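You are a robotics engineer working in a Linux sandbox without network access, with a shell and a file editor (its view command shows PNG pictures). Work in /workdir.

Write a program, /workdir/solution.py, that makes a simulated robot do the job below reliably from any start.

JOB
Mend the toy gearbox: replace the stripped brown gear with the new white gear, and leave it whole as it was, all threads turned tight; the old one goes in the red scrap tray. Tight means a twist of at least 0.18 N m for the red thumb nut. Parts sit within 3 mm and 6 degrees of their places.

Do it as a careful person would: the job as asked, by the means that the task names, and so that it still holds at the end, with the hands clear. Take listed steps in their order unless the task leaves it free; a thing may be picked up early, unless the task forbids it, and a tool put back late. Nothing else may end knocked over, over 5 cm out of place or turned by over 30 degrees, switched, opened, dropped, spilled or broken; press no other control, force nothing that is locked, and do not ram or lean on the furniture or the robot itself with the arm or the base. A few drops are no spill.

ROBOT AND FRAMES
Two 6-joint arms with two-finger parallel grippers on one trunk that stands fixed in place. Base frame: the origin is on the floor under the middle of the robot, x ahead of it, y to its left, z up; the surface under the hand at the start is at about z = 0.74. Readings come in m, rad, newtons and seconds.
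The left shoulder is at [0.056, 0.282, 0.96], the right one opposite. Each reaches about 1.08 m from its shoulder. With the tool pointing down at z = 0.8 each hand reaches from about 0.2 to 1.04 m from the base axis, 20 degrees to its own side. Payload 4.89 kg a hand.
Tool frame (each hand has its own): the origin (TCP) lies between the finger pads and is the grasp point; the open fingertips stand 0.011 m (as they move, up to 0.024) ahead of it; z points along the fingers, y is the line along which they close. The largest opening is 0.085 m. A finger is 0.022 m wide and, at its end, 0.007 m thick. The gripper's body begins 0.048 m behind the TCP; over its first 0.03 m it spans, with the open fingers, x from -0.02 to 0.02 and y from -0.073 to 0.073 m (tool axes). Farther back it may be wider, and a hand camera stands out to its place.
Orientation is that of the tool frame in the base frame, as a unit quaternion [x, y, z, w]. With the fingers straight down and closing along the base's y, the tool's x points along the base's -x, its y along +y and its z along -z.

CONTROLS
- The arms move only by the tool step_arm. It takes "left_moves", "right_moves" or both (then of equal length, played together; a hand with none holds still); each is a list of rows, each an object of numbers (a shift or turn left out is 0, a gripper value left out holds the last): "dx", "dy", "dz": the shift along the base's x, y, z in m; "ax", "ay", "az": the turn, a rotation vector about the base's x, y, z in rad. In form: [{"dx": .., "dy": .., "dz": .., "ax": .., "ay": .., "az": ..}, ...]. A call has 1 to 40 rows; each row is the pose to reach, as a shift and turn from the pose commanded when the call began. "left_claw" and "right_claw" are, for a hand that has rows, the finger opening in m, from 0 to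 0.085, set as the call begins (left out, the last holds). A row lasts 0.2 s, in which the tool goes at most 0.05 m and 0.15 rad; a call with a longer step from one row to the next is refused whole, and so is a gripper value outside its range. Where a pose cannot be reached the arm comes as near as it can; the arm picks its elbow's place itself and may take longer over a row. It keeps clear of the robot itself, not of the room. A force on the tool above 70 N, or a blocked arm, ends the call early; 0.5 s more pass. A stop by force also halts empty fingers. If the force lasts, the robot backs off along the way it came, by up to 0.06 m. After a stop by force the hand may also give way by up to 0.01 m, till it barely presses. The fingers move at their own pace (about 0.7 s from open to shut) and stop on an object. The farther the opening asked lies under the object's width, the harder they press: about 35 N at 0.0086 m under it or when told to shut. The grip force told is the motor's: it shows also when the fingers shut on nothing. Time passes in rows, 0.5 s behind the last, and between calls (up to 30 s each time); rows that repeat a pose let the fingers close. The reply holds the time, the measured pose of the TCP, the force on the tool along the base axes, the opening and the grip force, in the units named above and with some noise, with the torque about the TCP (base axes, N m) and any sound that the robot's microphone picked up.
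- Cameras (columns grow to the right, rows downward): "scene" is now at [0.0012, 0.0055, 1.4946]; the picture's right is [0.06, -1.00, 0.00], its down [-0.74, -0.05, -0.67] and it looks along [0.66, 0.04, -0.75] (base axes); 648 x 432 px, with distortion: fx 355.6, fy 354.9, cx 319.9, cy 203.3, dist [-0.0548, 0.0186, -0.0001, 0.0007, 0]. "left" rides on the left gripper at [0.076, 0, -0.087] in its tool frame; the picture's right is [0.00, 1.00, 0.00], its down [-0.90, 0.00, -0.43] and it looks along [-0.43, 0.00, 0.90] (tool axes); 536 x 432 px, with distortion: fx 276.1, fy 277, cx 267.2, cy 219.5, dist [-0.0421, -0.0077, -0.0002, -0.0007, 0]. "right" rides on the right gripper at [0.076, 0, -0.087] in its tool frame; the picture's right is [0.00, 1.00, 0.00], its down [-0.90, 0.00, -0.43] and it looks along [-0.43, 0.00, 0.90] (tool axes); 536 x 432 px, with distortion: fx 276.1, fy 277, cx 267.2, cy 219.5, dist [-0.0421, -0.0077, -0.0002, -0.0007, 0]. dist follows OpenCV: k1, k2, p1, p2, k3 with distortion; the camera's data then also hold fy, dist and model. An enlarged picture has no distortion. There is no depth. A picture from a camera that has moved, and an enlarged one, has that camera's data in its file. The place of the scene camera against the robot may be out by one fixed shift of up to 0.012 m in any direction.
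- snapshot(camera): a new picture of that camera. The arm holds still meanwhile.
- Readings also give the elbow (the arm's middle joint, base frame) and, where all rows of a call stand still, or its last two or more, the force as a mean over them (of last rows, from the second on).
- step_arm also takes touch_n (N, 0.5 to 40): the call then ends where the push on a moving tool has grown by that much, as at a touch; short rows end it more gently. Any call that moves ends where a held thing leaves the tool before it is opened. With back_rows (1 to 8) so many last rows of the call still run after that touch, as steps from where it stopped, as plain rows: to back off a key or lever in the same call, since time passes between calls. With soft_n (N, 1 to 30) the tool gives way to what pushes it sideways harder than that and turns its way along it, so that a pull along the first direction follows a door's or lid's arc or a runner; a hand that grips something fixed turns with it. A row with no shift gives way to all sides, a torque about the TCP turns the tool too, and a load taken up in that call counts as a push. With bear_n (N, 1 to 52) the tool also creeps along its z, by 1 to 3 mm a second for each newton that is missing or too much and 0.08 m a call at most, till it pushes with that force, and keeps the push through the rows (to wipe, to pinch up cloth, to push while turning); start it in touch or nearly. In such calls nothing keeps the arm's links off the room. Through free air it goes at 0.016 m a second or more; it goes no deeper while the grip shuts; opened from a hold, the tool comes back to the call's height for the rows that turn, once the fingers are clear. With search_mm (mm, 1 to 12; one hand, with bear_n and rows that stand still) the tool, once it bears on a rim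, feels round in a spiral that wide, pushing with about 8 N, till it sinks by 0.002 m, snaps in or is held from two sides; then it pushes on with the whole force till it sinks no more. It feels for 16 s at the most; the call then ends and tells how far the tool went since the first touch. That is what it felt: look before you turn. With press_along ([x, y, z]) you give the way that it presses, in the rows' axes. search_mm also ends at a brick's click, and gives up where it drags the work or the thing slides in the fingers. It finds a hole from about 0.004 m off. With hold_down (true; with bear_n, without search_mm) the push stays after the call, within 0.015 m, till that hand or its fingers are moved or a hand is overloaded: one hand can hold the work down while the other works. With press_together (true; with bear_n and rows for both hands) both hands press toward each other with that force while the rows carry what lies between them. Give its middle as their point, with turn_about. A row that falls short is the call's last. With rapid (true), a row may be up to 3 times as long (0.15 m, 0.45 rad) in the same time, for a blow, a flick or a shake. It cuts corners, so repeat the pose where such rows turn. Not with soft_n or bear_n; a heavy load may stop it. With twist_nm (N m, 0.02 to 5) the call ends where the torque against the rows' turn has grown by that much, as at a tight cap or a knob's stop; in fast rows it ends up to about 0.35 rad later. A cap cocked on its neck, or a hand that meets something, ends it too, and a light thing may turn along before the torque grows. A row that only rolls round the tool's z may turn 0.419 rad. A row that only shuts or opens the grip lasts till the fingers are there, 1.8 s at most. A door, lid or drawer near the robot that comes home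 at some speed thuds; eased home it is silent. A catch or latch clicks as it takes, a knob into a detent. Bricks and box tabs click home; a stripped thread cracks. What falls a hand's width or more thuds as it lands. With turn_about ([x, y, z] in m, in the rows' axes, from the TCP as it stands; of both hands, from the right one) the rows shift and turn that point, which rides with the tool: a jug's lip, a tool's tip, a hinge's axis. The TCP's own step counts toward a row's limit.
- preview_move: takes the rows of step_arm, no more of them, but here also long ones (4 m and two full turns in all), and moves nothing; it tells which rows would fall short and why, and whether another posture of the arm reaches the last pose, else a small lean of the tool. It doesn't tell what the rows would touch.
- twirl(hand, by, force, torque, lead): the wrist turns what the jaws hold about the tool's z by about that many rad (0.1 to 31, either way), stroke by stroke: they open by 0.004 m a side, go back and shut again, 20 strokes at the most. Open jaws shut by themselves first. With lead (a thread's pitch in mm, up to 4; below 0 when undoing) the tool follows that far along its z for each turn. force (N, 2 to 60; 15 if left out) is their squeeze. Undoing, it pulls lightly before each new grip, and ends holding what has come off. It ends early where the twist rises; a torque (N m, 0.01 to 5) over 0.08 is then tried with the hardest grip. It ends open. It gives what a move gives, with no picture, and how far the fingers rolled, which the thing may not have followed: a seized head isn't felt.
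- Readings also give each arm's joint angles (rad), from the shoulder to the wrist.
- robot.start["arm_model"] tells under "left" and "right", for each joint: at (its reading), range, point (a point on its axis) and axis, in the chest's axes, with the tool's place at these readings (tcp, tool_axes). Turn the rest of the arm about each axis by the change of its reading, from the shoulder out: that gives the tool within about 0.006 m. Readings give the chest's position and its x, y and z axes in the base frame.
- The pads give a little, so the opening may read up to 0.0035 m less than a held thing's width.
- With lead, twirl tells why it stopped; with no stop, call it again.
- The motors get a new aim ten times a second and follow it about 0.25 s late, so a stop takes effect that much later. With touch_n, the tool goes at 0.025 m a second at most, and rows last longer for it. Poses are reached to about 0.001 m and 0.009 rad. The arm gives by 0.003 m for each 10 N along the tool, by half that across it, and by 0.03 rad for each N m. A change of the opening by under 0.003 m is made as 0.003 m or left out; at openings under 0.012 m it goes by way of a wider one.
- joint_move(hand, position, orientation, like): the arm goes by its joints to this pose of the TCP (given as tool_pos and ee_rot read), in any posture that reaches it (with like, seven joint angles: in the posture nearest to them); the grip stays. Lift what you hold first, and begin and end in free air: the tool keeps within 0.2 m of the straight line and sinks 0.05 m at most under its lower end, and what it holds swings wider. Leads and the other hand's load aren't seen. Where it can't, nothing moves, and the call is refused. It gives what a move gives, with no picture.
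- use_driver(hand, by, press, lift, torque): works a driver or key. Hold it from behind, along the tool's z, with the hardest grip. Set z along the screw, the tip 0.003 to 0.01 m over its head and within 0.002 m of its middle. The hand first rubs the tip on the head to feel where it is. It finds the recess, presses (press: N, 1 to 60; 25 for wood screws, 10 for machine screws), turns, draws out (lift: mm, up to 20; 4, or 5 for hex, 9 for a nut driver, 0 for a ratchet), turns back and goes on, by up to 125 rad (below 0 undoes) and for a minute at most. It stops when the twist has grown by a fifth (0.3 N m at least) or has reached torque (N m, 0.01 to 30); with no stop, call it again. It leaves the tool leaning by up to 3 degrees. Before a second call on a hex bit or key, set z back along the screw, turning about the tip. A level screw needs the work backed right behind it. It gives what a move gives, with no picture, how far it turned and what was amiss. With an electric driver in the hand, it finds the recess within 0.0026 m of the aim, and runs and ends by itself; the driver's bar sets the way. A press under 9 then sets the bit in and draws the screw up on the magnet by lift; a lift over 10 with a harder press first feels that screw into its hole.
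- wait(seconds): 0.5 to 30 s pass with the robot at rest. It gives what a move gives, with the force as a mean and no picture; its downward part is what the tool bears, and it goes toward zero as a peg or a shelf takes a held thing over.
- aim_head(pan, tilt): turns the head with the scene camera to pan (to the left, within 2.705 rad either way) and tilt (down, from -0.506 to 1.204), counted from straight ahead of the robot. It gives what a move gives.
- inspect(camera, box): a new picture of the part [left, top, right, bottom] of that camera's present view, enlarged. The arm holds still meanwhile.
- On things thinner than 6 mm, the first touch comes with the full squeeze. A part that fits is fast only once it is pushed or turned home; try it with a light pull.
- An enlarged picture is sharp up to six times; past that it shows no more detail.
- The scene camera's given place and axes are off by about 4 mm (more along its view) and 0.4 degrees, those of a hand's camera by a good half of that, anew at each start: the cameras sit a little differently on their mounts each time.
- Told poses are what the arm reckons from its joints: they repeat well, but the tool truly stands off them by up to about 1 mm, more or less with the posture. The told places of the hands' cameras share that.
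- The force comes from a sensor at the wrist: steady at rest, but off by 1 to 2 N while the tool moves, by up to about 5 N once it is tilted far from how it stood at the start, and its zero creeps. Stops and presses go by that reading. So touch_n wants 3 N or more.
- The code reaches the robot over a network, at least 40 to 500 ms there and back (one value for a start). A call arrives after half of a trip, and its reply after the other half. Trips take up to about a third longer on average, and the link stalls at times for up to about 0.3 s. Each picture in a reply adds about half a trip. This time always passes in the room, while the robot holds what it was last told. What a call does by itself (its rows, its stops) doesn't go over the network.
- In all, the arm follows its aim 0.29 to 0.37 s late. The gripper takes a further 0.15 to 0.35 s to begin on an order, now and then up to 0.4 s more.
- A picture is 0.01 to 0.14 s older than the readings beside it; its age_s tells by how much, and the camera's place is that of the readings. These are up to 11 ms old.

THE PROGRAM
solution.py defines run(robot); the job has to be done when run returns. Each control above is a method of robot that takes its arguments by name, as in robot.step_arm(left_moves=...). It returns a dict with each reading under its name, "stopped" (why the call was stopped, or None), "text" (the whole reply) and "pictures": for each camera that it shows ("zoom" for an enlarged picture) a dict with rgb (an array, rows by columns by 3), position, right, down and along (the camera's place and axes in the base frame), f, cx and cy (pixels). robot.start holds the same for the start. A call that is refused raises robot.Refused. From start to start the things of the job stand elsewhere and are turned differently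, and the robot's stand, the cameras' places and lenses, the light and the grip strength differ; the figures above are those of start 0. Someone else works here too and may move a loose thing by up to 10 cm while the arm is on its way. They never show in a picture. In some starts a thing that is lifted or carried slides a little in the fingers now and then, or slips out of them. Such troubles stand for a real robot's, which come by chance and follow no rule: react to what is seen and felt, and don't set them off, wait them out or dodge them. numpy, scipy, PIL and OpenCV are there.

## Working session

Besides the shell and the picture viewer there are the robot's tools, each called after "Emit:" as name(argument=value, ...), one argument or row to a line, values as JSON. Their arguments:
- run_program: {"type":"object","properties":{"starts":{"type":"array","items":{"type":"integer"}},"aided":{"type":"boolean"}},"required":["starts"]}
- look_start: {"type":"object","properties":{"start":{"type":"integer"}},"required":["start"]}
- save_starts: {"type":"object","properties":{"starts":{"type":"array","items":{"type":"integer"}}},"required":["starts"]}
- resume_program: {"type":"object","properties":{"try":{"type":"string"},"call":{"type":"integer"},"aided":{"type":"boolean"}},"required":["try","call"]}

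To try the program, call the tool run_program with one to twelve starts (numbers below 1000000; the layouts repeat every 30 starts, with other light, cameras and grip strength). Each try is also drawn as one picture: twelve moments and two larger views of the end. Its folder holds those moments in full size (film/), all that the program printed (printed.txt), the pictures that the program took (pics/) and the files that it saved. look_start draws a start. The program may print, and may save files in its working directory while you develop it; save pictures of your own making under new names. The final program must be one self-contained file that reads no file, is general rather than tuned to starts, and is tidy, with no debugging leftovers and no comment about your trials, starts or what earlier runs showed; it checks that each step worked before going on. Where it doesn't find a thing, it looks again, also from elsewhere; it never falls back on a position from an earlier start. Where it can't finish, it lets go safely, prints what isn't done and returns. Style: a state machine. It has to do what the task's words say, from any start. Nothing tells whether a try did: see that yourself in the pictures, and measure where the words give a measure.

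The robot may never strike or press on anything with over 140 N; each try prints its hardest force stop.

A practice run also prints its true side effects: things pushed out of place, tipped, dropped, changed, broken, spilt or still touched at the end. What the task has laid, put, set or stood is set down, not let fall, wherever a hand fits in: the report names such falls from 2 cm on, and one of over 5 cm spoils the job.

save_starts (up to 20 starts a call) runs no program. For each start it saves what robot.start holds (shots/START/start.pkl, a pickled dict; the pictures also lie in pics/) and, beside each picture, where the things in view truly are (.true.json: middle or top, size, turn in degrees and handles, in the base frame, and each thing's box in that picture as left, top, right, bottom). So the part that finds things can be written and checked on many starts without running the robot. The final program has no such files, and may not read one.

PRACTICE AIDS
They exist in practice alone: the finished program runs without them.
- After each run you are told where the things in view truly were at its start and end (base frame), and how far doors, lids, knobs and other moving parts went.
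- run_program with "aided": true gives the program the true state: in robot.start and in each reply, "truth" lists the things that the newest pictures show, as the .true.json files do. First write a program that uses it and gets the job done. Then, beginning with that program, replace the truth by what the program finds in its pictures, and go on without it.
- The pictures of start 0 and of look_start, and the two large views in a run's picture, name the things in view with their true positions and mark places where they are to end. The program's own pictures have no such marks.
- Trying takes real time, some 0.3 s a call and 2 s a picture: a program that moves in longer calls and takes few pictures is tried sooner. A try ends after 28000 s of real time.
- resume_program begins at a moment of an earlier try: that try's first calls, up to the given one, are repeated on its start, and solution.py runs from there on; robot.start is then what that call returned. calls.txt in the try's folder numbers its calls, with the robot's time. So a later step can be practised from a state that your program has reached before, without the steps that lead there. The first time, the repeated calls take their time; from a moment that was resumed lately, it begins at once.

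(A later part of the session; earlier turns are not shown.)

View /workdir/my/scenes0.png

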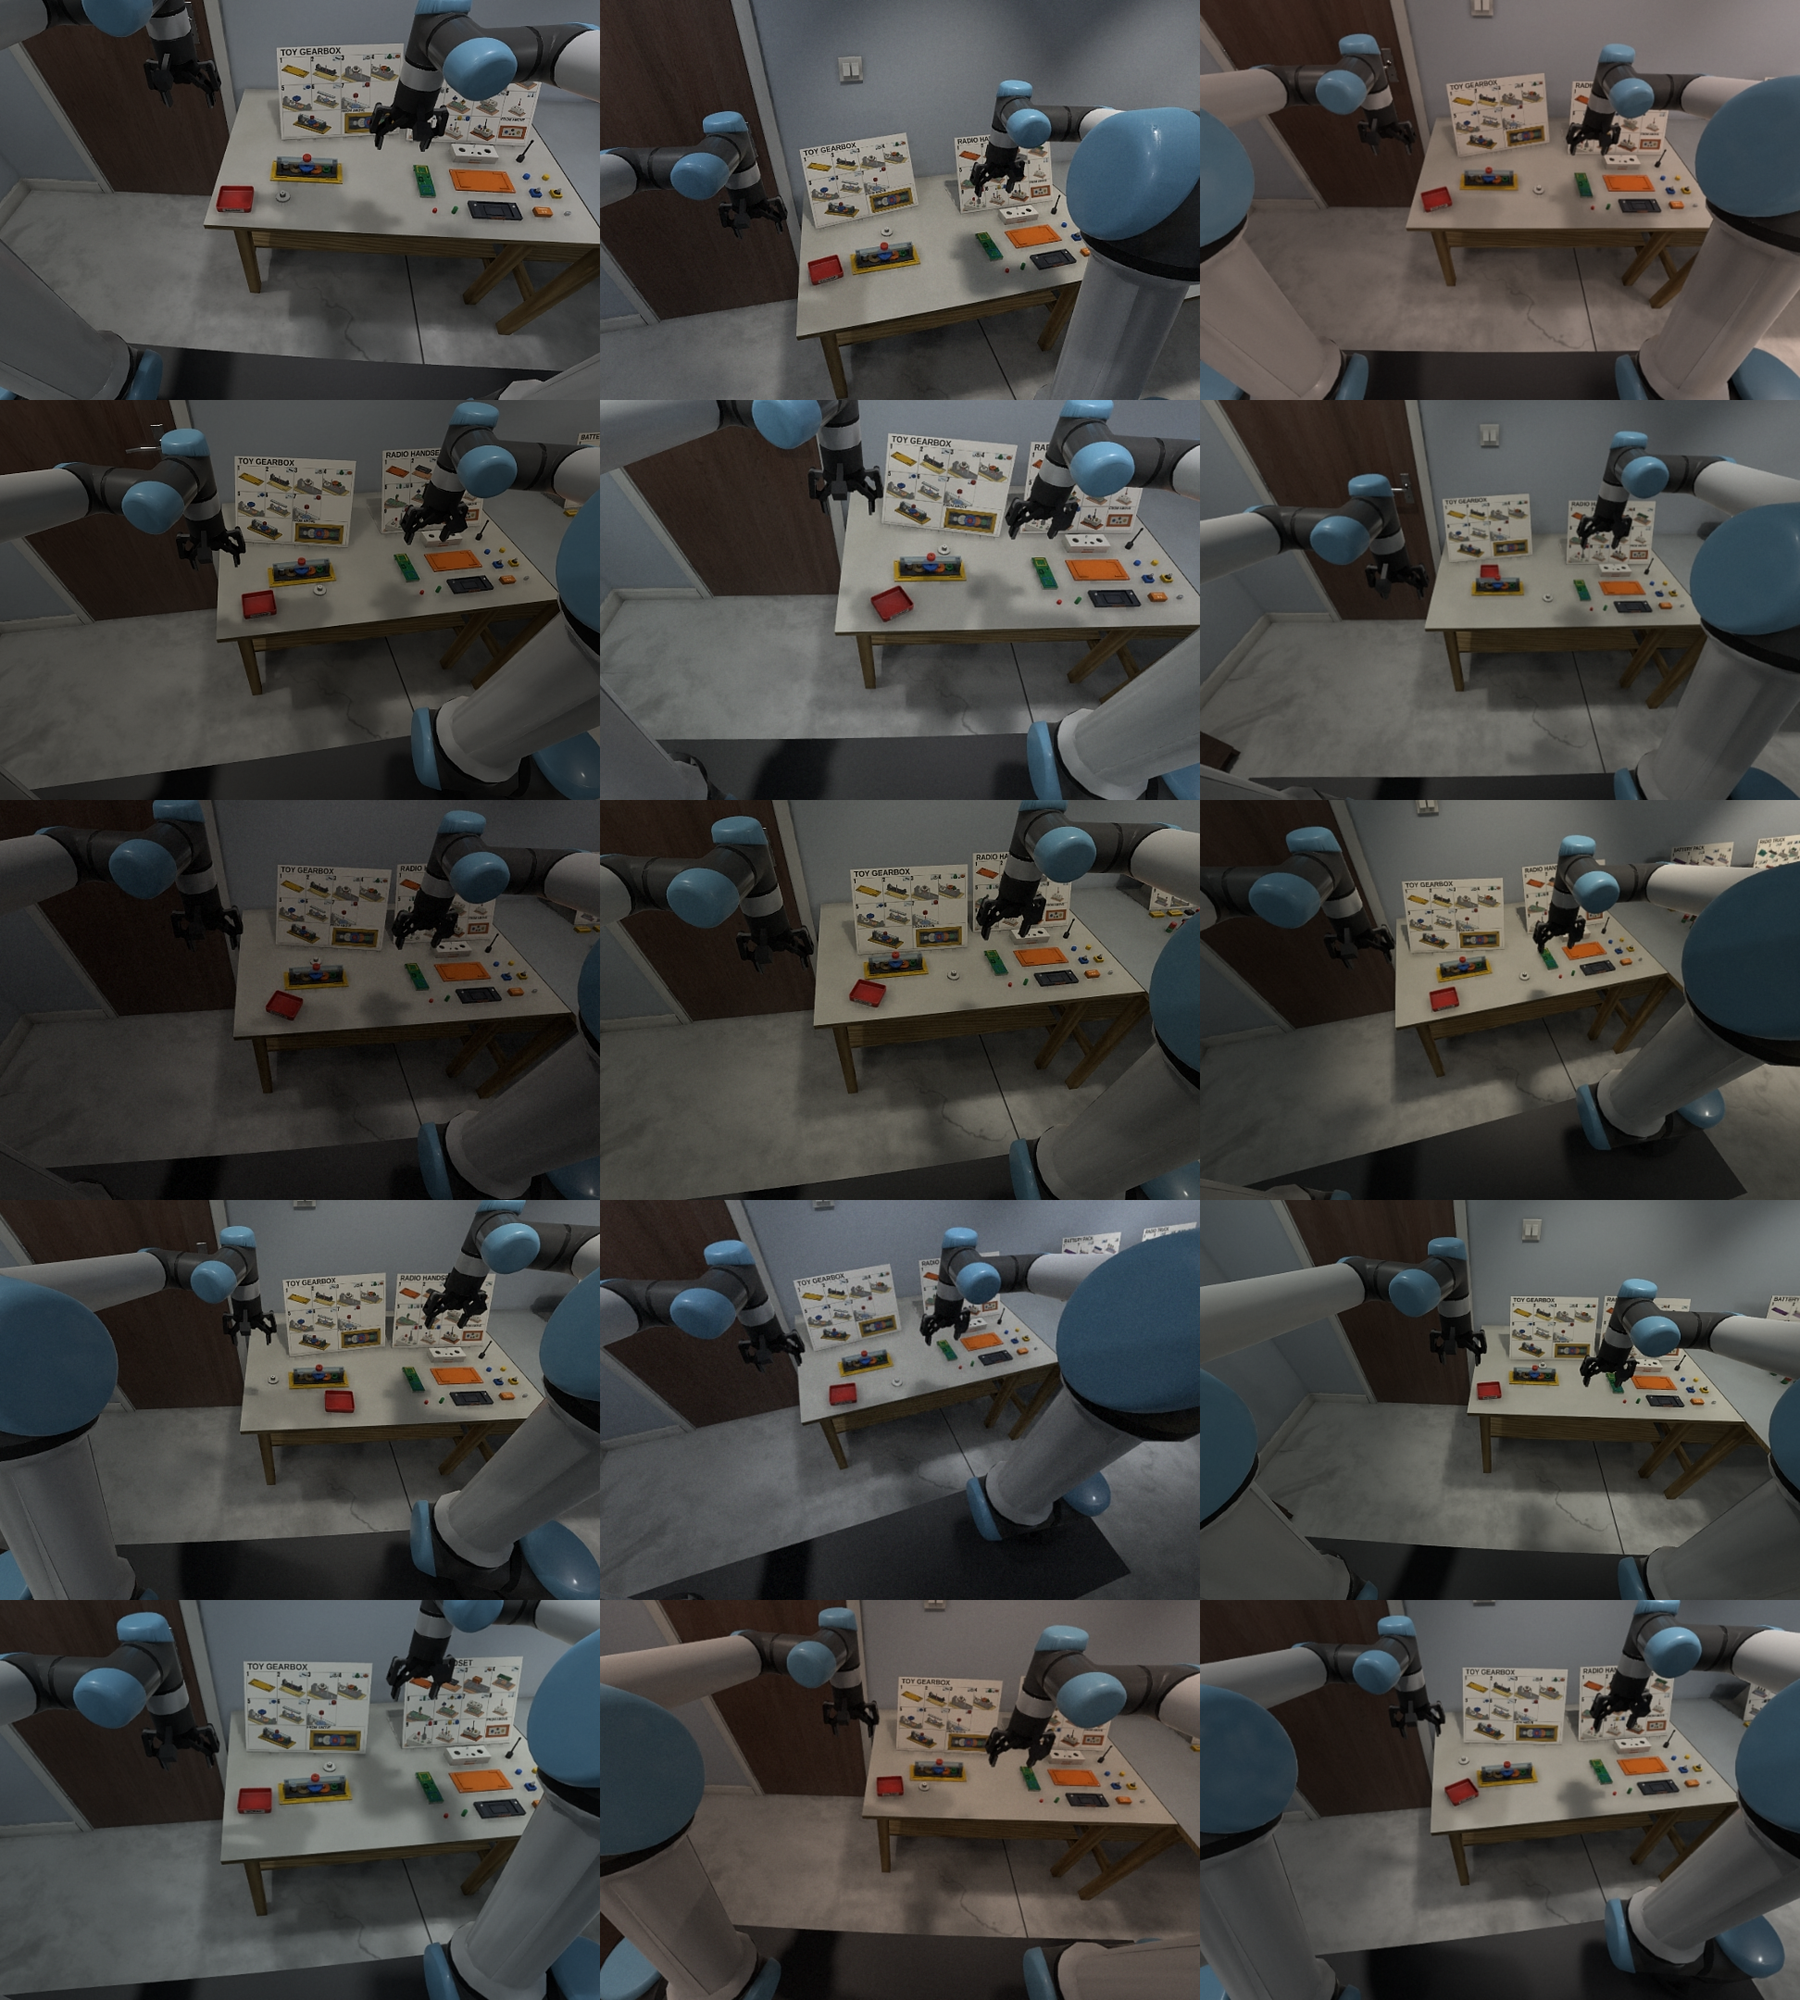

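View /workdir/my/scenes1.png

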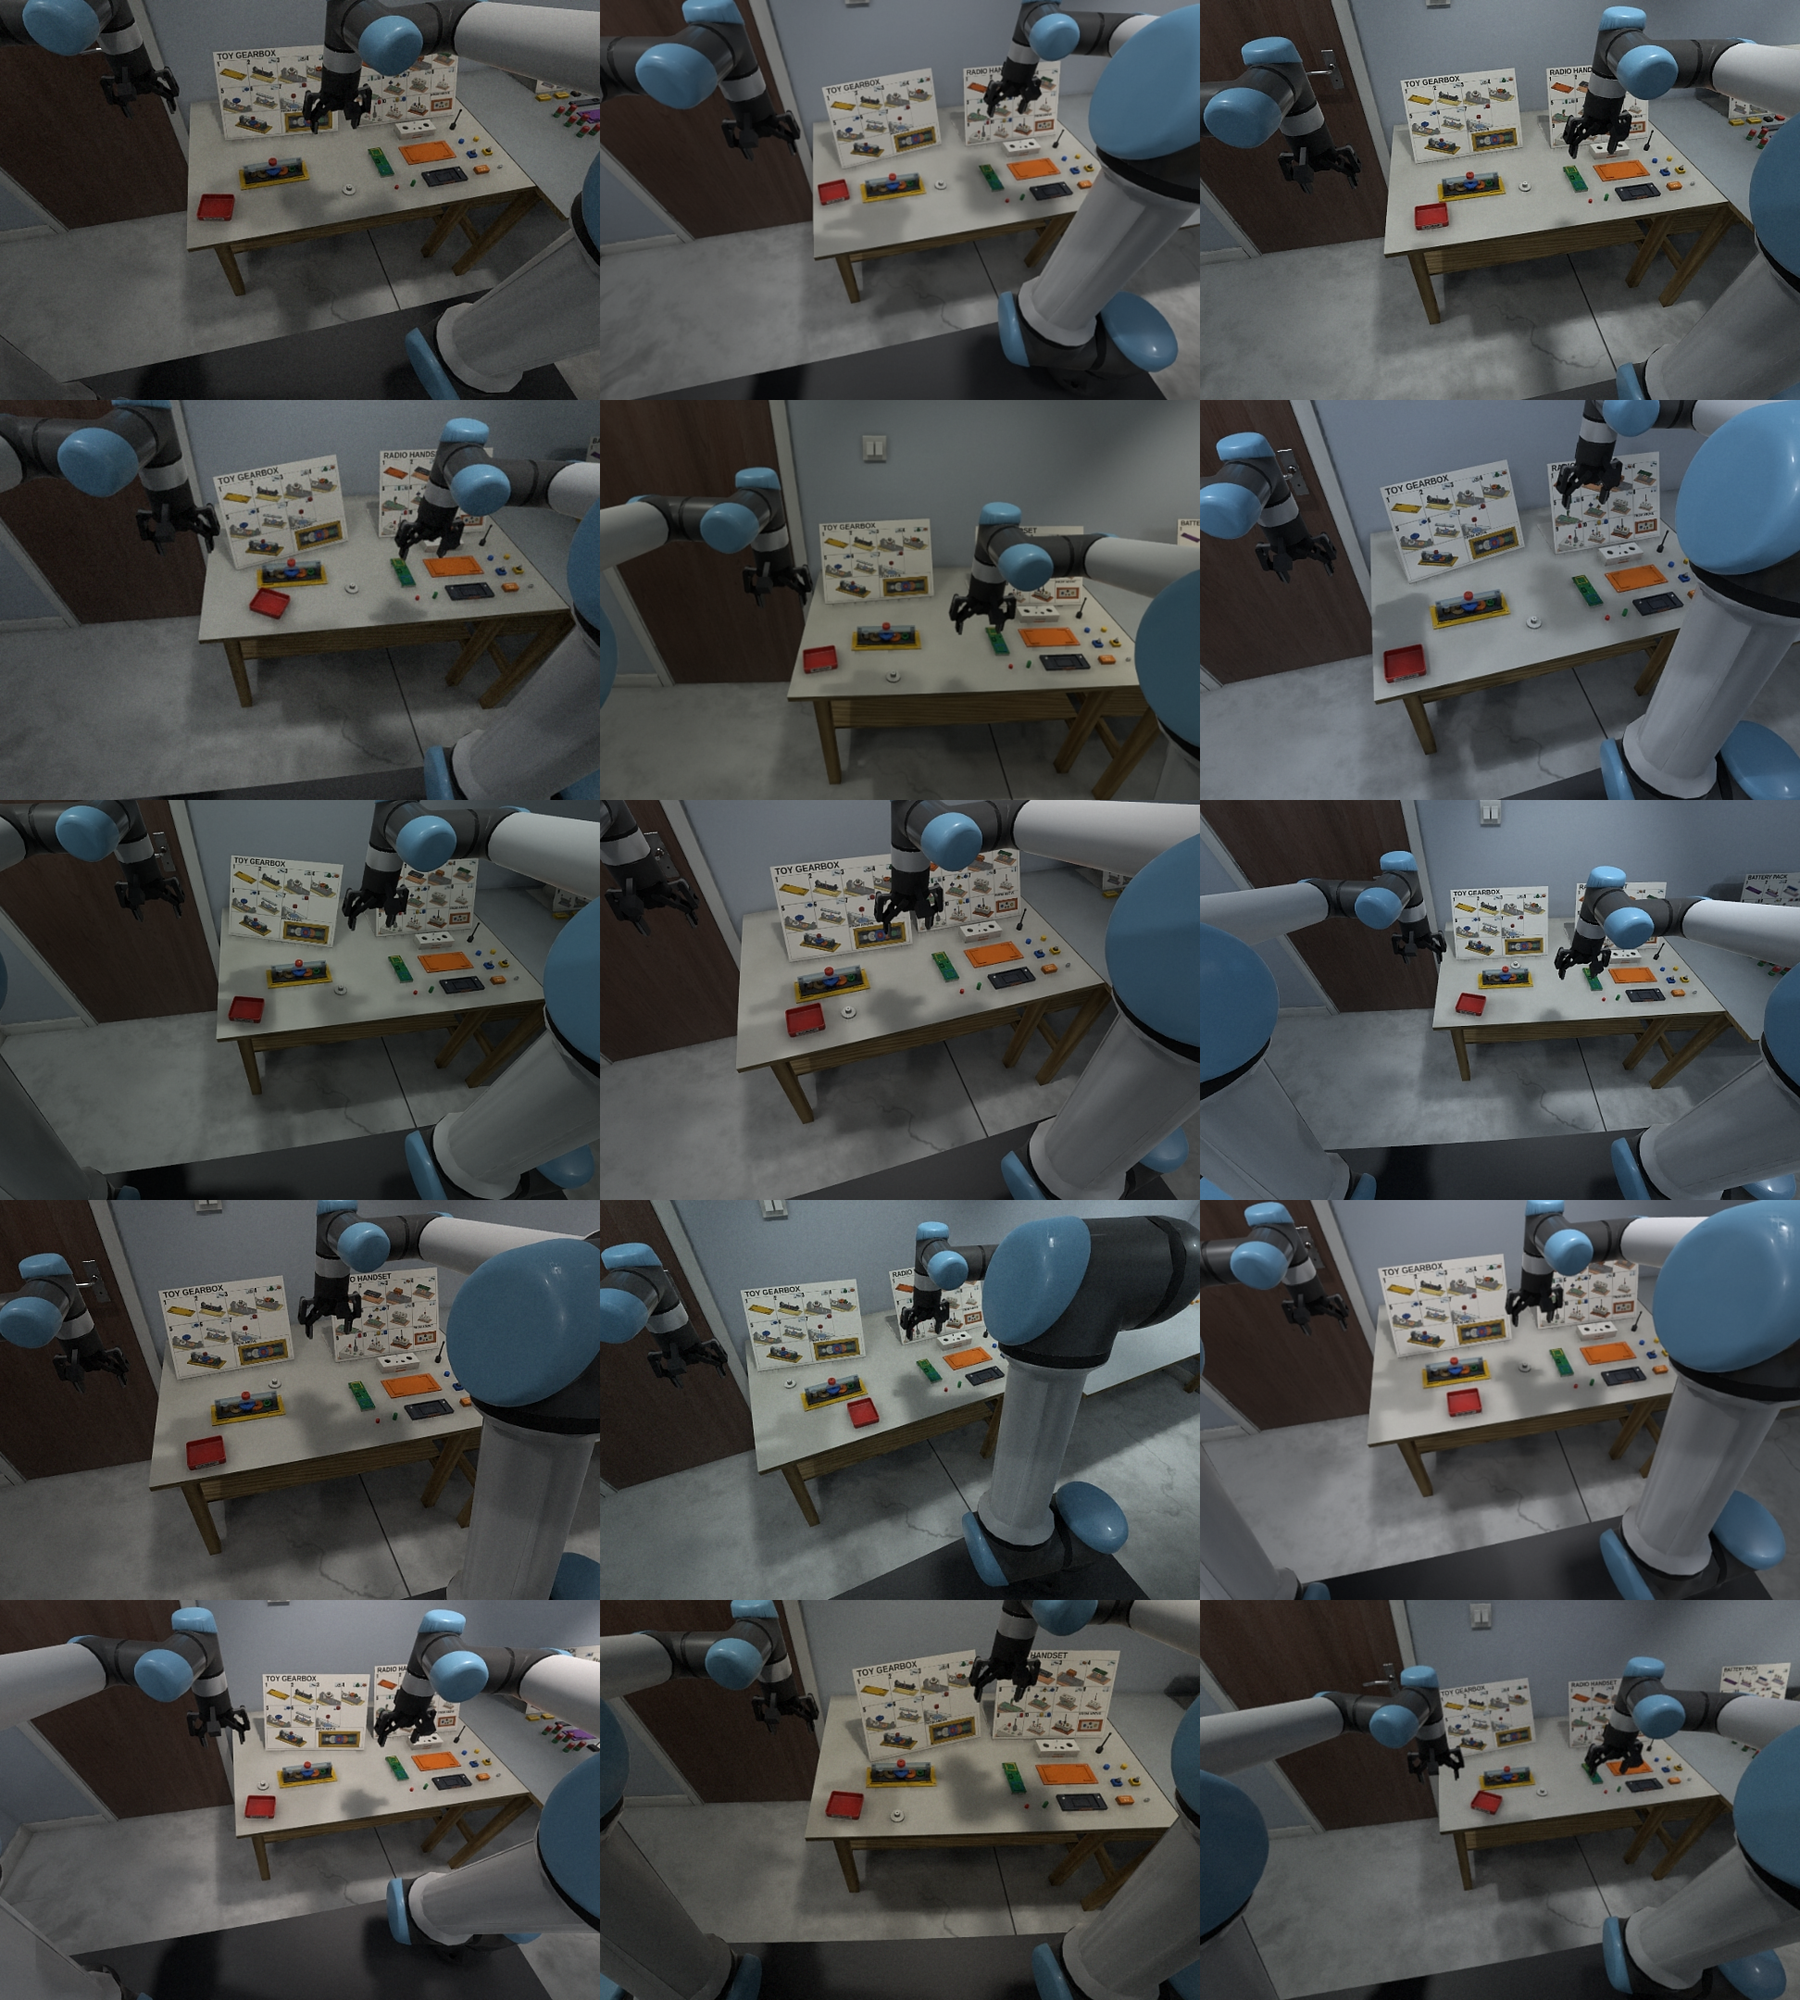

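```bash
cd /workdir; cat > solution.py <<'E'
import numpy as np
from scipy.spatial.transform import Rotation as Rot
def goto(robot,hand,st,p,R,claw=None):
    p0=np.array(st[hand+'_tool_pos']);R0=Rot.from_quat(st[hand+'_ee_rot'])
    d=np.array(p)-p0; r=(R*R0.inv()).as_rotvec()
    n=int(max(1,np.ceil(np.linalg.norm(d)/0.04),np.ceil(np.linalg.norm(r)/0.14)))
    rows=[dict(zip(['dx','dy','dz','ax','ay','az'],map(float,np.r_[d,r]*(i+1)/n))) for i in range(n)]
    k={hand+'_moves':rows}
    if claw is not None:k[hand+'_claw']=claw
    return robot.step_arm(**k)
def run(robot):
    st=robot.start
    D=Rot.from_quat([0,1,0,0])
    st=goto(robot,'right',st,[0.5,-0.45,1.05],D)
    print(st['text'],st['pictures'].keys())
    r=robot.inspect(camera='scene',box=[295,40,440,155])
    print(r['text'],{k:v for k,v in r['pictures']['zoom'].items() if k!='rgb'},r['pictures']['zoom']['rgb'].shape)
    for b in ([295,55,370,105],[365,55,440,105],[295,85,370,135],[340,85,415,135],[300,110,375,160],[360,110,435,160],[285,155,380,210]):
        robot.inspect(camera='scene',box=b)
    st=goto(robot,'left',st,[0.70,0.02,0.88],D)
    robot.snapshot(camera='left')
    robot.inspect(camera='left',box=[100,100,436,300])
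    st=goto(robot,'left',st,[0.62,0.02,0.84],Rot.from_rotvec([0,-0.6,0])*D)
    robot.snapshot(camera='left')
    robot.inspect(camera='left',box=[100,100,436,300])
    st=goto(robot,'left',st,[0.72,0.02,0.90],Rot.from_rotvec([0,0,1.57])*D)
    robot.snapshot(camera='left')
E
```

```text
(no output)
```

Emit:
run_program(
  starts=[0],
  aided=true,
)

```text
start 0: the program ran to its end; ended at 14 s after 17 calls; force stops 0; side effects: none; picture: runs/004_start0/film.png
truly, at the start (base frame, m): gearbox case middle [0.722, 0.02, 0.776], turned -90.0 degrees; new white gear middle [0.615, 0.086, 0.751], turned 137.0 degrees; orange gear middle [0.722, -0.009, 0.759], turned -90.0 degrees; green gear middle [0.722, -0.042, 0.762], turned -90.0 degrees; blue gear middle [0.722, 0.02, 0.768], turned -90.0 degrees; clear bridge middle [0.722, 0.02, 0.791], turned -90.0 degrees; red thumb nut middle [0.722, 0.02, 0.803], turned -90.0 degrees; stripped brown gear middle [0.722, 0.053, 0.763], turned -90.0 degrees; scrap tray top [0.59, 0.222, 0.744], turned -88.0 degrees; red lamp lens middle [0.587, -0.355, 0.747], turned -90.0 degrees; red scrap tray middle [0.59, 0.222, 0.752], turned -88.0 degrees; green power button middle [0.587, -0.41, 0.752], turned -90.0 degrees; circuit board middle [0.702, -0.345, 0.748], turned 0.0 degrees
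truly, at the end (base frame, m): gearbox case middle [0.722, 0.02, 0.776], turned -90.0 degrees; new white gear middle [0.615, 0.086, 0.751], turned 137.0 degrees; orange gear middle [0.722, -0.009, 0.759], turned -90.0 degrees; green gear middle [0.722, -0.042, 0.762], turned -90.0 degrees; blue gear middle [0.722, 0.02, 0.768], turned -90.0 degrees; clear bridge middle [0.722, 0.02, 0.791], turned -90.0 degrees; red thumb nut middle [0.722, 0.02, 0.803], turned -90.0 degrees; stripped brown gear middle [0.722, 0.053, 0.763], turned -90.0 degrees; scrap tray top [0.59, 0.222, 0.744], turned -88.0 degrees; red scrap tray middle [0.59, 0.222, 0.752], turned -88.0 degrees; gearbox leaflet middle [0.996, -0.08, 0.873], turned -82.0 degrees; green power button middle [0.587, -0.41, 0.752], turned -90.0 degrees; red lamp lens middle [0.587, -0.355, 0.747], turned -90.0 degrees; handset case middle [0.597, -0.53, 0.748], turned -90.0 degrees; circuit board middle [0.702, -0.345, 0.748], turned 0.0 degrees; nine-volt battery middle [0.597, -0.67, 0.748], turned -90.0 degrees
time: 2.1
left_tool_pos: [0.5793, 0.2727, 1.0912]
left_ee_rot: [0.0, 1.0, -0.001, 0.0]
left_contact_force: [-0.1, -0.3, 0.0]
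left_wrist_torque: [0.04, -0.01, 0.0]
left_grip_width: 0.0852
left_grasp_force: 0.1
left_joint angles: [0.024, 0.08, 0.0, 1.62, 1.698, 1.569, 0.026]
left_elbow: [0.0942, 0.4122, 1.3842]
right_tool_pos: [0.4996, -0.4503, 1.0496]
right_ee_rot: [0.0, 1.0, 0.002, 0.0]
right_contact_force: [-0.2, -0.1, 0.3]
right_wrist_torque: [0.0, -0.02, -0.01]
right_grip_width: 0.0852
right_grasp_force: 0.1
right_joint angles: [-0.38, -0.147, 0.0, 1.946, 1.798, 1.567, -0.379]
right_elbow: [0.005, -0.391, 1.3799]
right joints allow a turn about the tool's z of: [3.316, -2.618]
chest position: [0.0001, 0.0001, 0.9601]
chest axes: [[1.0, -0.0001, 0.0], [0.0001, 1.0, 0.0], [0.0, 0.0, 1.0]]
head pan, tilt: [0.063, 0.843] dict_keys([])
3.70 times; it has an f, cx and cy of its own {'position': array([1.3000e-03, 5.4000e-03, 1.4946e+00]), 'right': array([ 6.28e-02, -9.98e-01, -1.00e-04]), 'down': array([-0.7446, -0.0468, -0.6658]), 'along': array([ 0.6645,  0.0419, -0.7461]), 'f': 1316.5, 'cx': 144.8, 'cy': 615.6, 'age_s': 0.023} (436, 648, 3)
```

```bash
cd /workdir; ls runs/004_start0 runs/004_start0/*/; cat runs/004_start0/calls.txt; cat > mont.py <<'E'
import sys,numpy as np
from PIL import Image,ImageDraw
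def mont(files,out,cols=3,scale=1.0):
    ims=[Image.open(f).convert('RGB') for f in files]
    ims=[i.resize((int(i.width*scale),int(i.height*scale)),Image.LANCZOS) for i in ims]
    w=max(i.width for i in ims);h=max(i.height for i in ims)
    M=Image.new('RGB',(w*cols,h*((len(ims)+cols-1)//cols)))
    for k,(i,f) in enumerate(zip(ims,files)):
        ImageDraw.Draw(i).text((3,3),'/'.join(f.split('/')[-3::2]),fill=(255,255,0))
        M.paste(i,(w*(k%cols),h*(k//cols)))
    M.save(out)
if __name__=='__main__':
    mont(sys.argv[4:],sys.argv[1],int(sys.argv[2]),float(sys.argv[3]))
E
python3 mont.py my/a.png 3 1 $(ls runs/004_start0/pics/*zoom.png | head -8)
```

```text
runs/004_start0:
calls.txt
film
film.png
pics
printed.txt
solution.py

runs/004_start0/film/:
00_0s.png
01_0s.png
02_7s.png
03_7s.png
04_7s.png
05_7s.png
06_13s.png
07_13s.png
08_13s.png
09_13s.png
10_14s.png
11_14s.png

runs/004_start0/pics/:
000_left.json
000_left.png
000_right.json
000_right.png
000_scene.json
000_scene.png
002_zoom.json
002_zoom.png
003_zoom.json
003_zoom.png
004_zoom.json
004_zoom.png
005_zoom.json
005_zoom.png
006_zoom.json
006_zoom.png
007_zoom.json
007_zoom.png
008_zoom.json
008_zoom.png
009_zoom.json
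009_zoom.png
012_left.json
012_left.png
013_zoom.json
013_zoom.png
015_left.json
015_left.png
016_zoom.json
016_zoom.png
019_left.json
019_left.png
1 2.1 s step_arm
2 2.2 s inspect
3 2.4 s inspect
4 2.6 s inspect
5 2.8 s inspect
6 3.0 s inspect
7 3.2 s inspect
8 3.4 s inspect
9 3.6 s inspect
10 7.0 s step_arm
11 7.1 s snapshot
12 7.3 s inspect
13 9.9 s step_arm
14 10.1 s snapshot
15 10.3 s inspect
16 13.4 s step_arm
17 13.6 s snapshot
```

View /workdir/my/a.png

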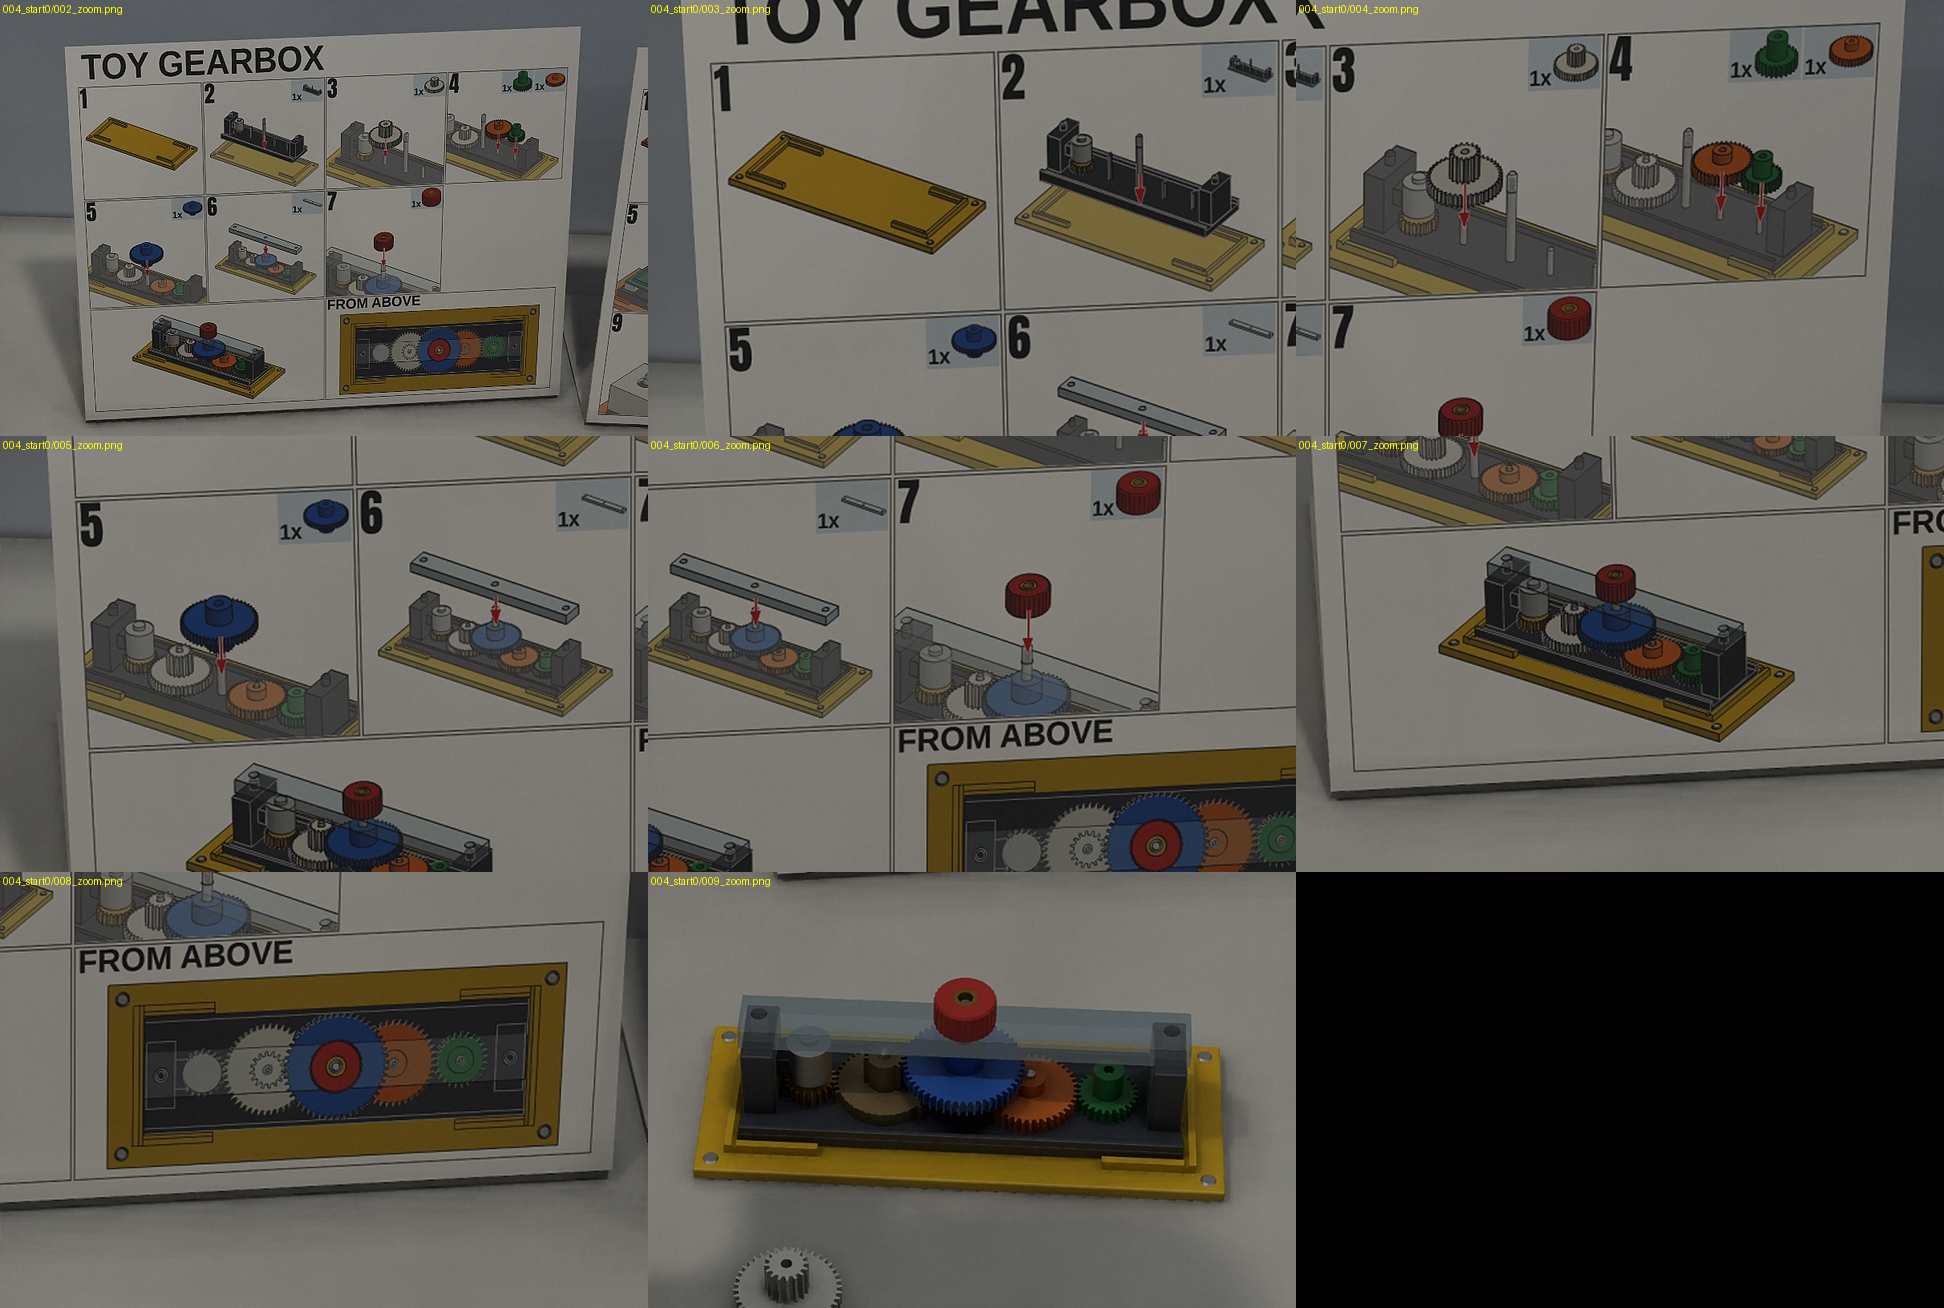

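```bash
cd /workdir; python3 mont.py my/a.png 3 1.2 runs/004_start0/pics/01[2-9]*.png; cat runs/004_start0/pics/013_zoom.json
```

```text
{"position": [0.6228, 0.019, 0.9676], "right": [-0.0002, 1.0, 0.0009], "down": [0.9033, -0.0002, 0.429], "along": [0.429, 0.0008, -0.9033], "f": 428.5, "cx": 266.1, "cy": 248.2, "age_s": 0.028}
```

View /workdir/my/a.png

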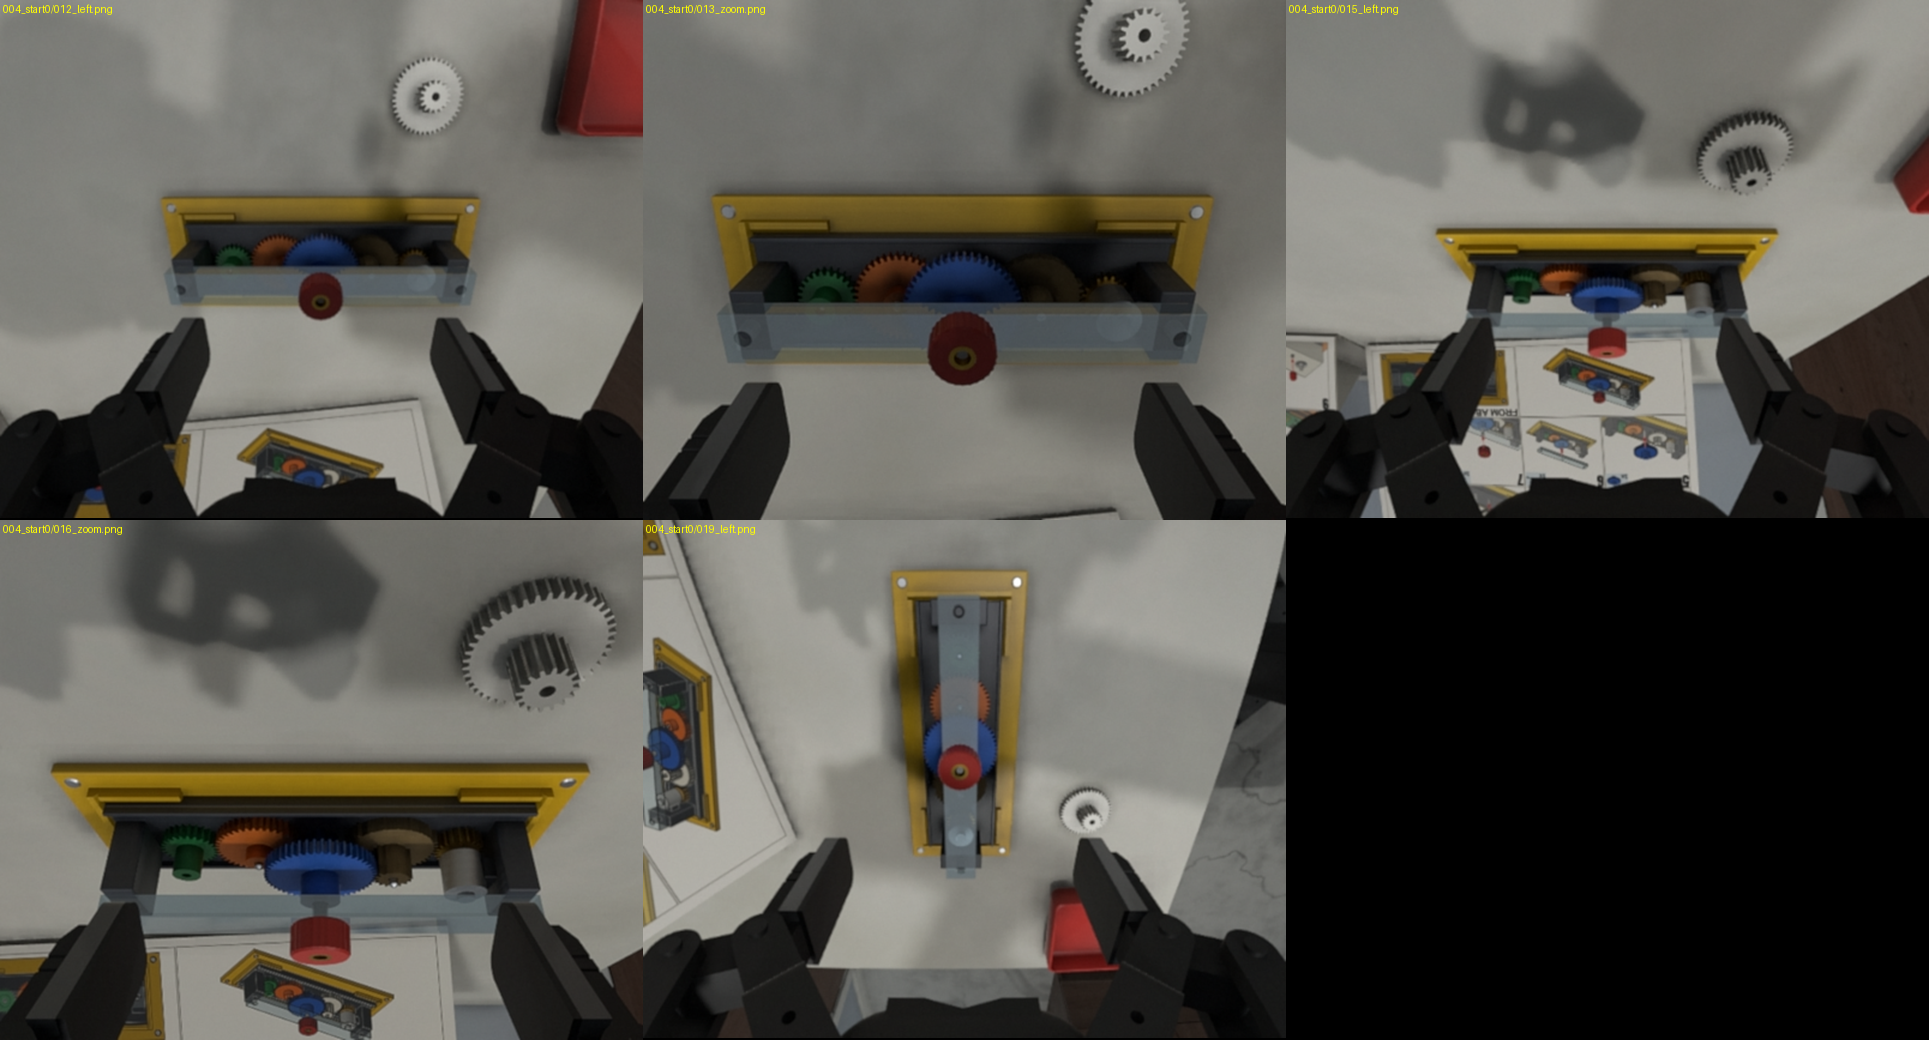

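```bash
cd /workdir; cat > xlib.py <<'E'
import numpy as np
from scipy.spatial.transform import Rotation as Rot
np.set_printoptions(precision=4,suppress=True,linewidth=160)
DOWN=Rot.from_quat([0,1,0,0])
def Y(deg): return Rot.from_rotvec([0,0,np.radians(deg)])*DOWN
def row(d,r=(0,0,0)): return dict(zip(['dx','dy','dz','ax','ay','az'],map(float,np.r_[d,r])))
class A:
    def __init__(s,robot,hand): s.r=robot;s.h=hand;s.st=robot.start;s.truth=robot.start.get('truth')
    @property
    def p(s): return np.array(s.st[s.h+'_tool_pos'])
    @property
    def R(s): return Rot.from_quat(s.st[s.h+'_ee_rot'])
    def show(s,tag=''):
        st=s.st;h=s.h
        extra=[l for l in st['text'].split('\n') if not l.startswith(('time','left_','right_','chest','head','left joints','right joints'))]
        print(tag,'t',st['time'],'p',s.p,'rv',np.degrees((s.R*DOWN.inv()).as_rotvec()).round(1),'F',st[h+'_contact_force'],'T',st[h+'_wrist_torque'],'w',st[h+'_grip_width'],'g',st[h+'_grasp_force'],'stop',st['stopped'],extra)
    def step(s,rows,claw=None,tag='',**k):
        k[s.h+'_moves']=rows
        if claw is not None:k[s.h+'_claw']=claw
        s.st=s.r.step_arm(**k); s.show(tag); return s.st
    def go(s,p,R=None,claw=None,v=0.04,tag='go',**k):
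        d=np.array(p)-s.p; r=(R*s.R.inv()).as_rotvec() if R is not None else np.zeros(3)
        n=int(max(1,np.ceil(np.linalg.norm(d)/v),np.ceil(np.linalg.norm(r)/0.14)))
        return s.step([row(d*(i+1)/n,r*(i+1)/n) for i in range(n)],claw,tag,**k)
    def rel(s,d,n=1,claw=None,tag='rel',r=(0,0,0),**k):
        return s.step([row(np.array(d)*(i+1)/n,np.array(r)*(i+1)/n) for i in range(n)],claw,tag,**k)
    def grip(s,w): return s.step([row((0,0,0))],w,'grip %.3f'%w)
    def twirl(s,**k):
        s.st=s.r.twirl(hand=s.h,**k); s.show('twirl %s'%k); return s.st
    def snap(s,cam=None):
        r=s.r.snapshot(camera=cam or s.h); s.truth=r.get('truth'); return r
    def zoom(s,box,cam=None):
        r=s.r.inspect(camera=cam or s.h,box=box); s.truth=r.get('truth'); return r
    def tr(s,*names):
        T=s.truth['things'] if isinstance(s.truth,dict) else s.truth
        for t in T or []:
            if any(n in t['name'] for n in names): print('   TRUE',t['name'],t.get('centre'),'yaw',t.get('yaw'),'tilt',t.get('tilt'),t.get('foot_top_z'))
E
cat > x1.py <<'E'
def run(robot):
    a=A(robot,'left')
    a.go([0.722,0.02,0.88],Y(90),claw=0.04)
    a.go([0.722,0.02,0.88],Y(90))
    r=a.snap(); print(r.keys(), r['text'])
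    a.go([0.722,0.02,0.84],Y(90))
    a.zoom([168,150,368,310])
    a.go([0.722,0.02,0.822],Y(90))
    a.go([0.722,0.02,0.822],Y(90))
    a.snap(); a.tr('nut','case')
    a.zoom([295,150,370,200],'scene')
    a.twirl(by=-6.28,force=15,lead=-1.0)
    a.snap(); a.tr('nut','case')
    a.twirl(by=-6.28,force=15,lead=-1.0)
    a.snap(); a.tr('nut','case')
E
cat xlib.py x1.py > solution.py; python3 - <<'E'
import json
for s in range(30):
    T={}
    for c in ['scene','left','right']:
        for t in json.load(open(f'shots/{s}/pics/000_{c}.true.json'))['things']: T[t['name']]=t
    t=T.get('gearbox leaflet')
    if t: print(s,t['centre'],t['size'],t['yaw'],T['gearbox case']['centre'])
E
```

```text
12 [0.951, -0.135, 0.873] [0.42, 0.193, 0.265] -97.0 [0.672, -0.13, 0.776]
22 [0.948, -0.126, 0.873] [0.42, 0.193, 0.265] -93.0 [0.722, -0.03, 0.776]
26 [0.944, -0.042, 0.873] [0.42, 0.193, 0.265] -88.0 [0.722, -0.03, 0.776]
28 [0.891, -0.103, 0.873] [0.42, 0.193, 0.265] -73.0 [0.672, -0.03, 0.776]
```

Emit:
run_program(
  starts=[0],
  aided=true,
)

```text
start 0: the program ran to its end; ended at 78 s after 13 calls; force stops 0; side effects: none; picture: runs/005_start0/film.png
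truly, at the start (base frame, m): gearbox case middle [0.722, 0.02, 0.776], turned -90.0 degrees; new white gear middle [0.615, 0.086, 0.751], turned 137.0 degrees; orange gear middle [0.722, -0.009, 0.759], turned -90.0 degrees; green gear middle [0.722, -0.042, 0.762], turned -90.0 degrees; blue gear middle [0.722, 0.02, 0.768], turned -90.0 degrees; clear bridge middle [0.722, 0.02, 0.791], turned -90.0 degrees; red thumb nut middle [0.722, 0.02, 0.803], turned -90.0 degrees; stripped brown gear middle [0.722, 0.053, 0.763], turned -90.0 degrees; scrap tray top [0.59, 0.222, 0.744], turned -88.0 degrees; red lamp lens middle [0.587, -0.355, 0.747], turned -90.0 degrees; red scrap tray middle [0.59, 0.222, 0.752], turned -88.0 degrees; green power button middle [0.587, -0.41, 0.752], turned -90.0 degrees; circuit board middle [0.702, -0.345, 0.748], turned 0.0 degrees
truly, at the end (base frame, m): gearbox case middle [0.722, 0.02, 0.776], turned -90.0 degrees; new white gear middle [0.615, 0.086, 0.751], turned 137.0 degrees; orange gear middle [0.722, -0.008, 0.759], turned -90.0 degrees; green gear middle [0.722, -0.042, 0.762], turned -90.0 degrees; blue gear middle [0.722, 0.02, 0.768], turned -90.0 degrees; clear bridge middle [0.721, 0.02, 0.791], turned -90.0 degrees; red thumb nut middle [0.722, 0.02, 0.805], turned -91.0 degrees; stripped brown gear middle [0.721, 0.054, 0.763], turned -90.0 degrees; scrap tray top [0.59, 0.222, 0.744], turned -88.0 degrees; red scrap tray middle [0.59, 0.222, 0.752], turned -88.0 degrees; gearbox leaflet middle [0.996, -0.08, 0.873], turned -82.0 degrees; red lamp lens middle [0.587, -0.355, 0.747], turned -90.0 degrees; green power button middle [0.587, -0.41, 0.752], turned -90.0 degrees; circuit board middle [0.702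, -0.345, 0.748], turned 0.0 degrees
go t 3.3 p [0.722  0.0199 0.8798] rv [ 0.1  0.  89.9] F [0.5, -0.3, 1.1] T [0.04, 0.05, 0.01] w 0.0399 g 0.1 stop None []
go t 4.2 p [0.7218 0.0199 0.8803] rv [ 0.   0.1 89.9] F [0.2, 0.2, 0.7] T [-0.04, 0.03, 0.01] w 0.0399 g 0.0 stop None []
dict_keys(['stopped', 'text', 'taken', 'truth', 'pictures']) taken
go t 5.5 p [0.7219 0.0202 0.8395] rv [-0.3 -0.3 90.4] F [0.3, 0.1, 1.0] T [-0.01, 0.03, 0.01] w 0.0399 g 0.0 stop None []
go t 6.6 p [0.7224 0.0201 0.8227] rv [ 0.1  0.3 89.8] F [0.6, -0.2, 0.4] T [0.01, 0.09, 0.01] w 0.0399 g 0.1 stop None []
go t 7.6 p [0.7217 0.0204 0.8216] rv [-0.4 -0.1 89.9] F [-0.2, -0.1, 1.0] T [0.01, -0.02, 0.01] w 0.0399 g 0.1 stop None []
   TRUE gearbox case [0.722, 0.02, 0.776] yaw -90.0 tilt 0 [0.746, 0.807]
   TRUE red thumb nut [0.722, 0.02, 0.803] yaw -90.0 tilt 0 [0.796, 0.81]
twirl {'by': -6.28, 'force': 15, 'lead': -1.0} t 43.1 p [0.7216 0.0209 0.8238] rv [ 0.1 -0.5 89.6] F [0.3, 0.0, 0.0] T [0.0, 0.04, 0.0] w 0.0388 g 0.0 stop None ['fingers rolled: -6.283', 'strokes: 3']
   TRUE gearbox case [0.722, 0.02, 0.776] yaw -90.0 tilt 0 [0.746, 0.807]
   TRUE red thumb nut [0.722, 0.02, 0.804] yaw -91.0 tilt 0 [0.797, 0.811]
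twirl {'by': -6.28, 'force': 15, 'lead': -1.0} t 78.0 p [0.7217 0.0204 0.8268] rv [ 0.6 -0.1 89.4] F [0.9, 0.2, 0.5] T [-0.02, 0.13, -0.01] w 0.0388 g 0.1 stop None ['fingers rolled: -6.283', 'strokes: 3']
   TRUE gearbox case [0.722, 0.02, 0.776] yaw -90.0 tilt 0 [0.746, 0.807]
   TRUE red thumb nut [0.722, 0.02, 0.805] yaw -91.0 tilt 0 [0.798, 0.812]
```

```bash
cd /workdir; ls runs/005_start0/pics/; python3 mont.py my/a.png 3 1.0 runs/005_start0/pics/0[01][1-9]*.png
```

```text
000_left.json
000_left.png
000_right.json
000_right.png
000_scene.json
000_scene.png
003_left.json
003_left.png
006_zoom.json
006_zoom.png
009_left.json
009_left.png
010_zoom.json
010_zoom.png
013_left.json
013_left.png
016_left.json
016_left.png
```

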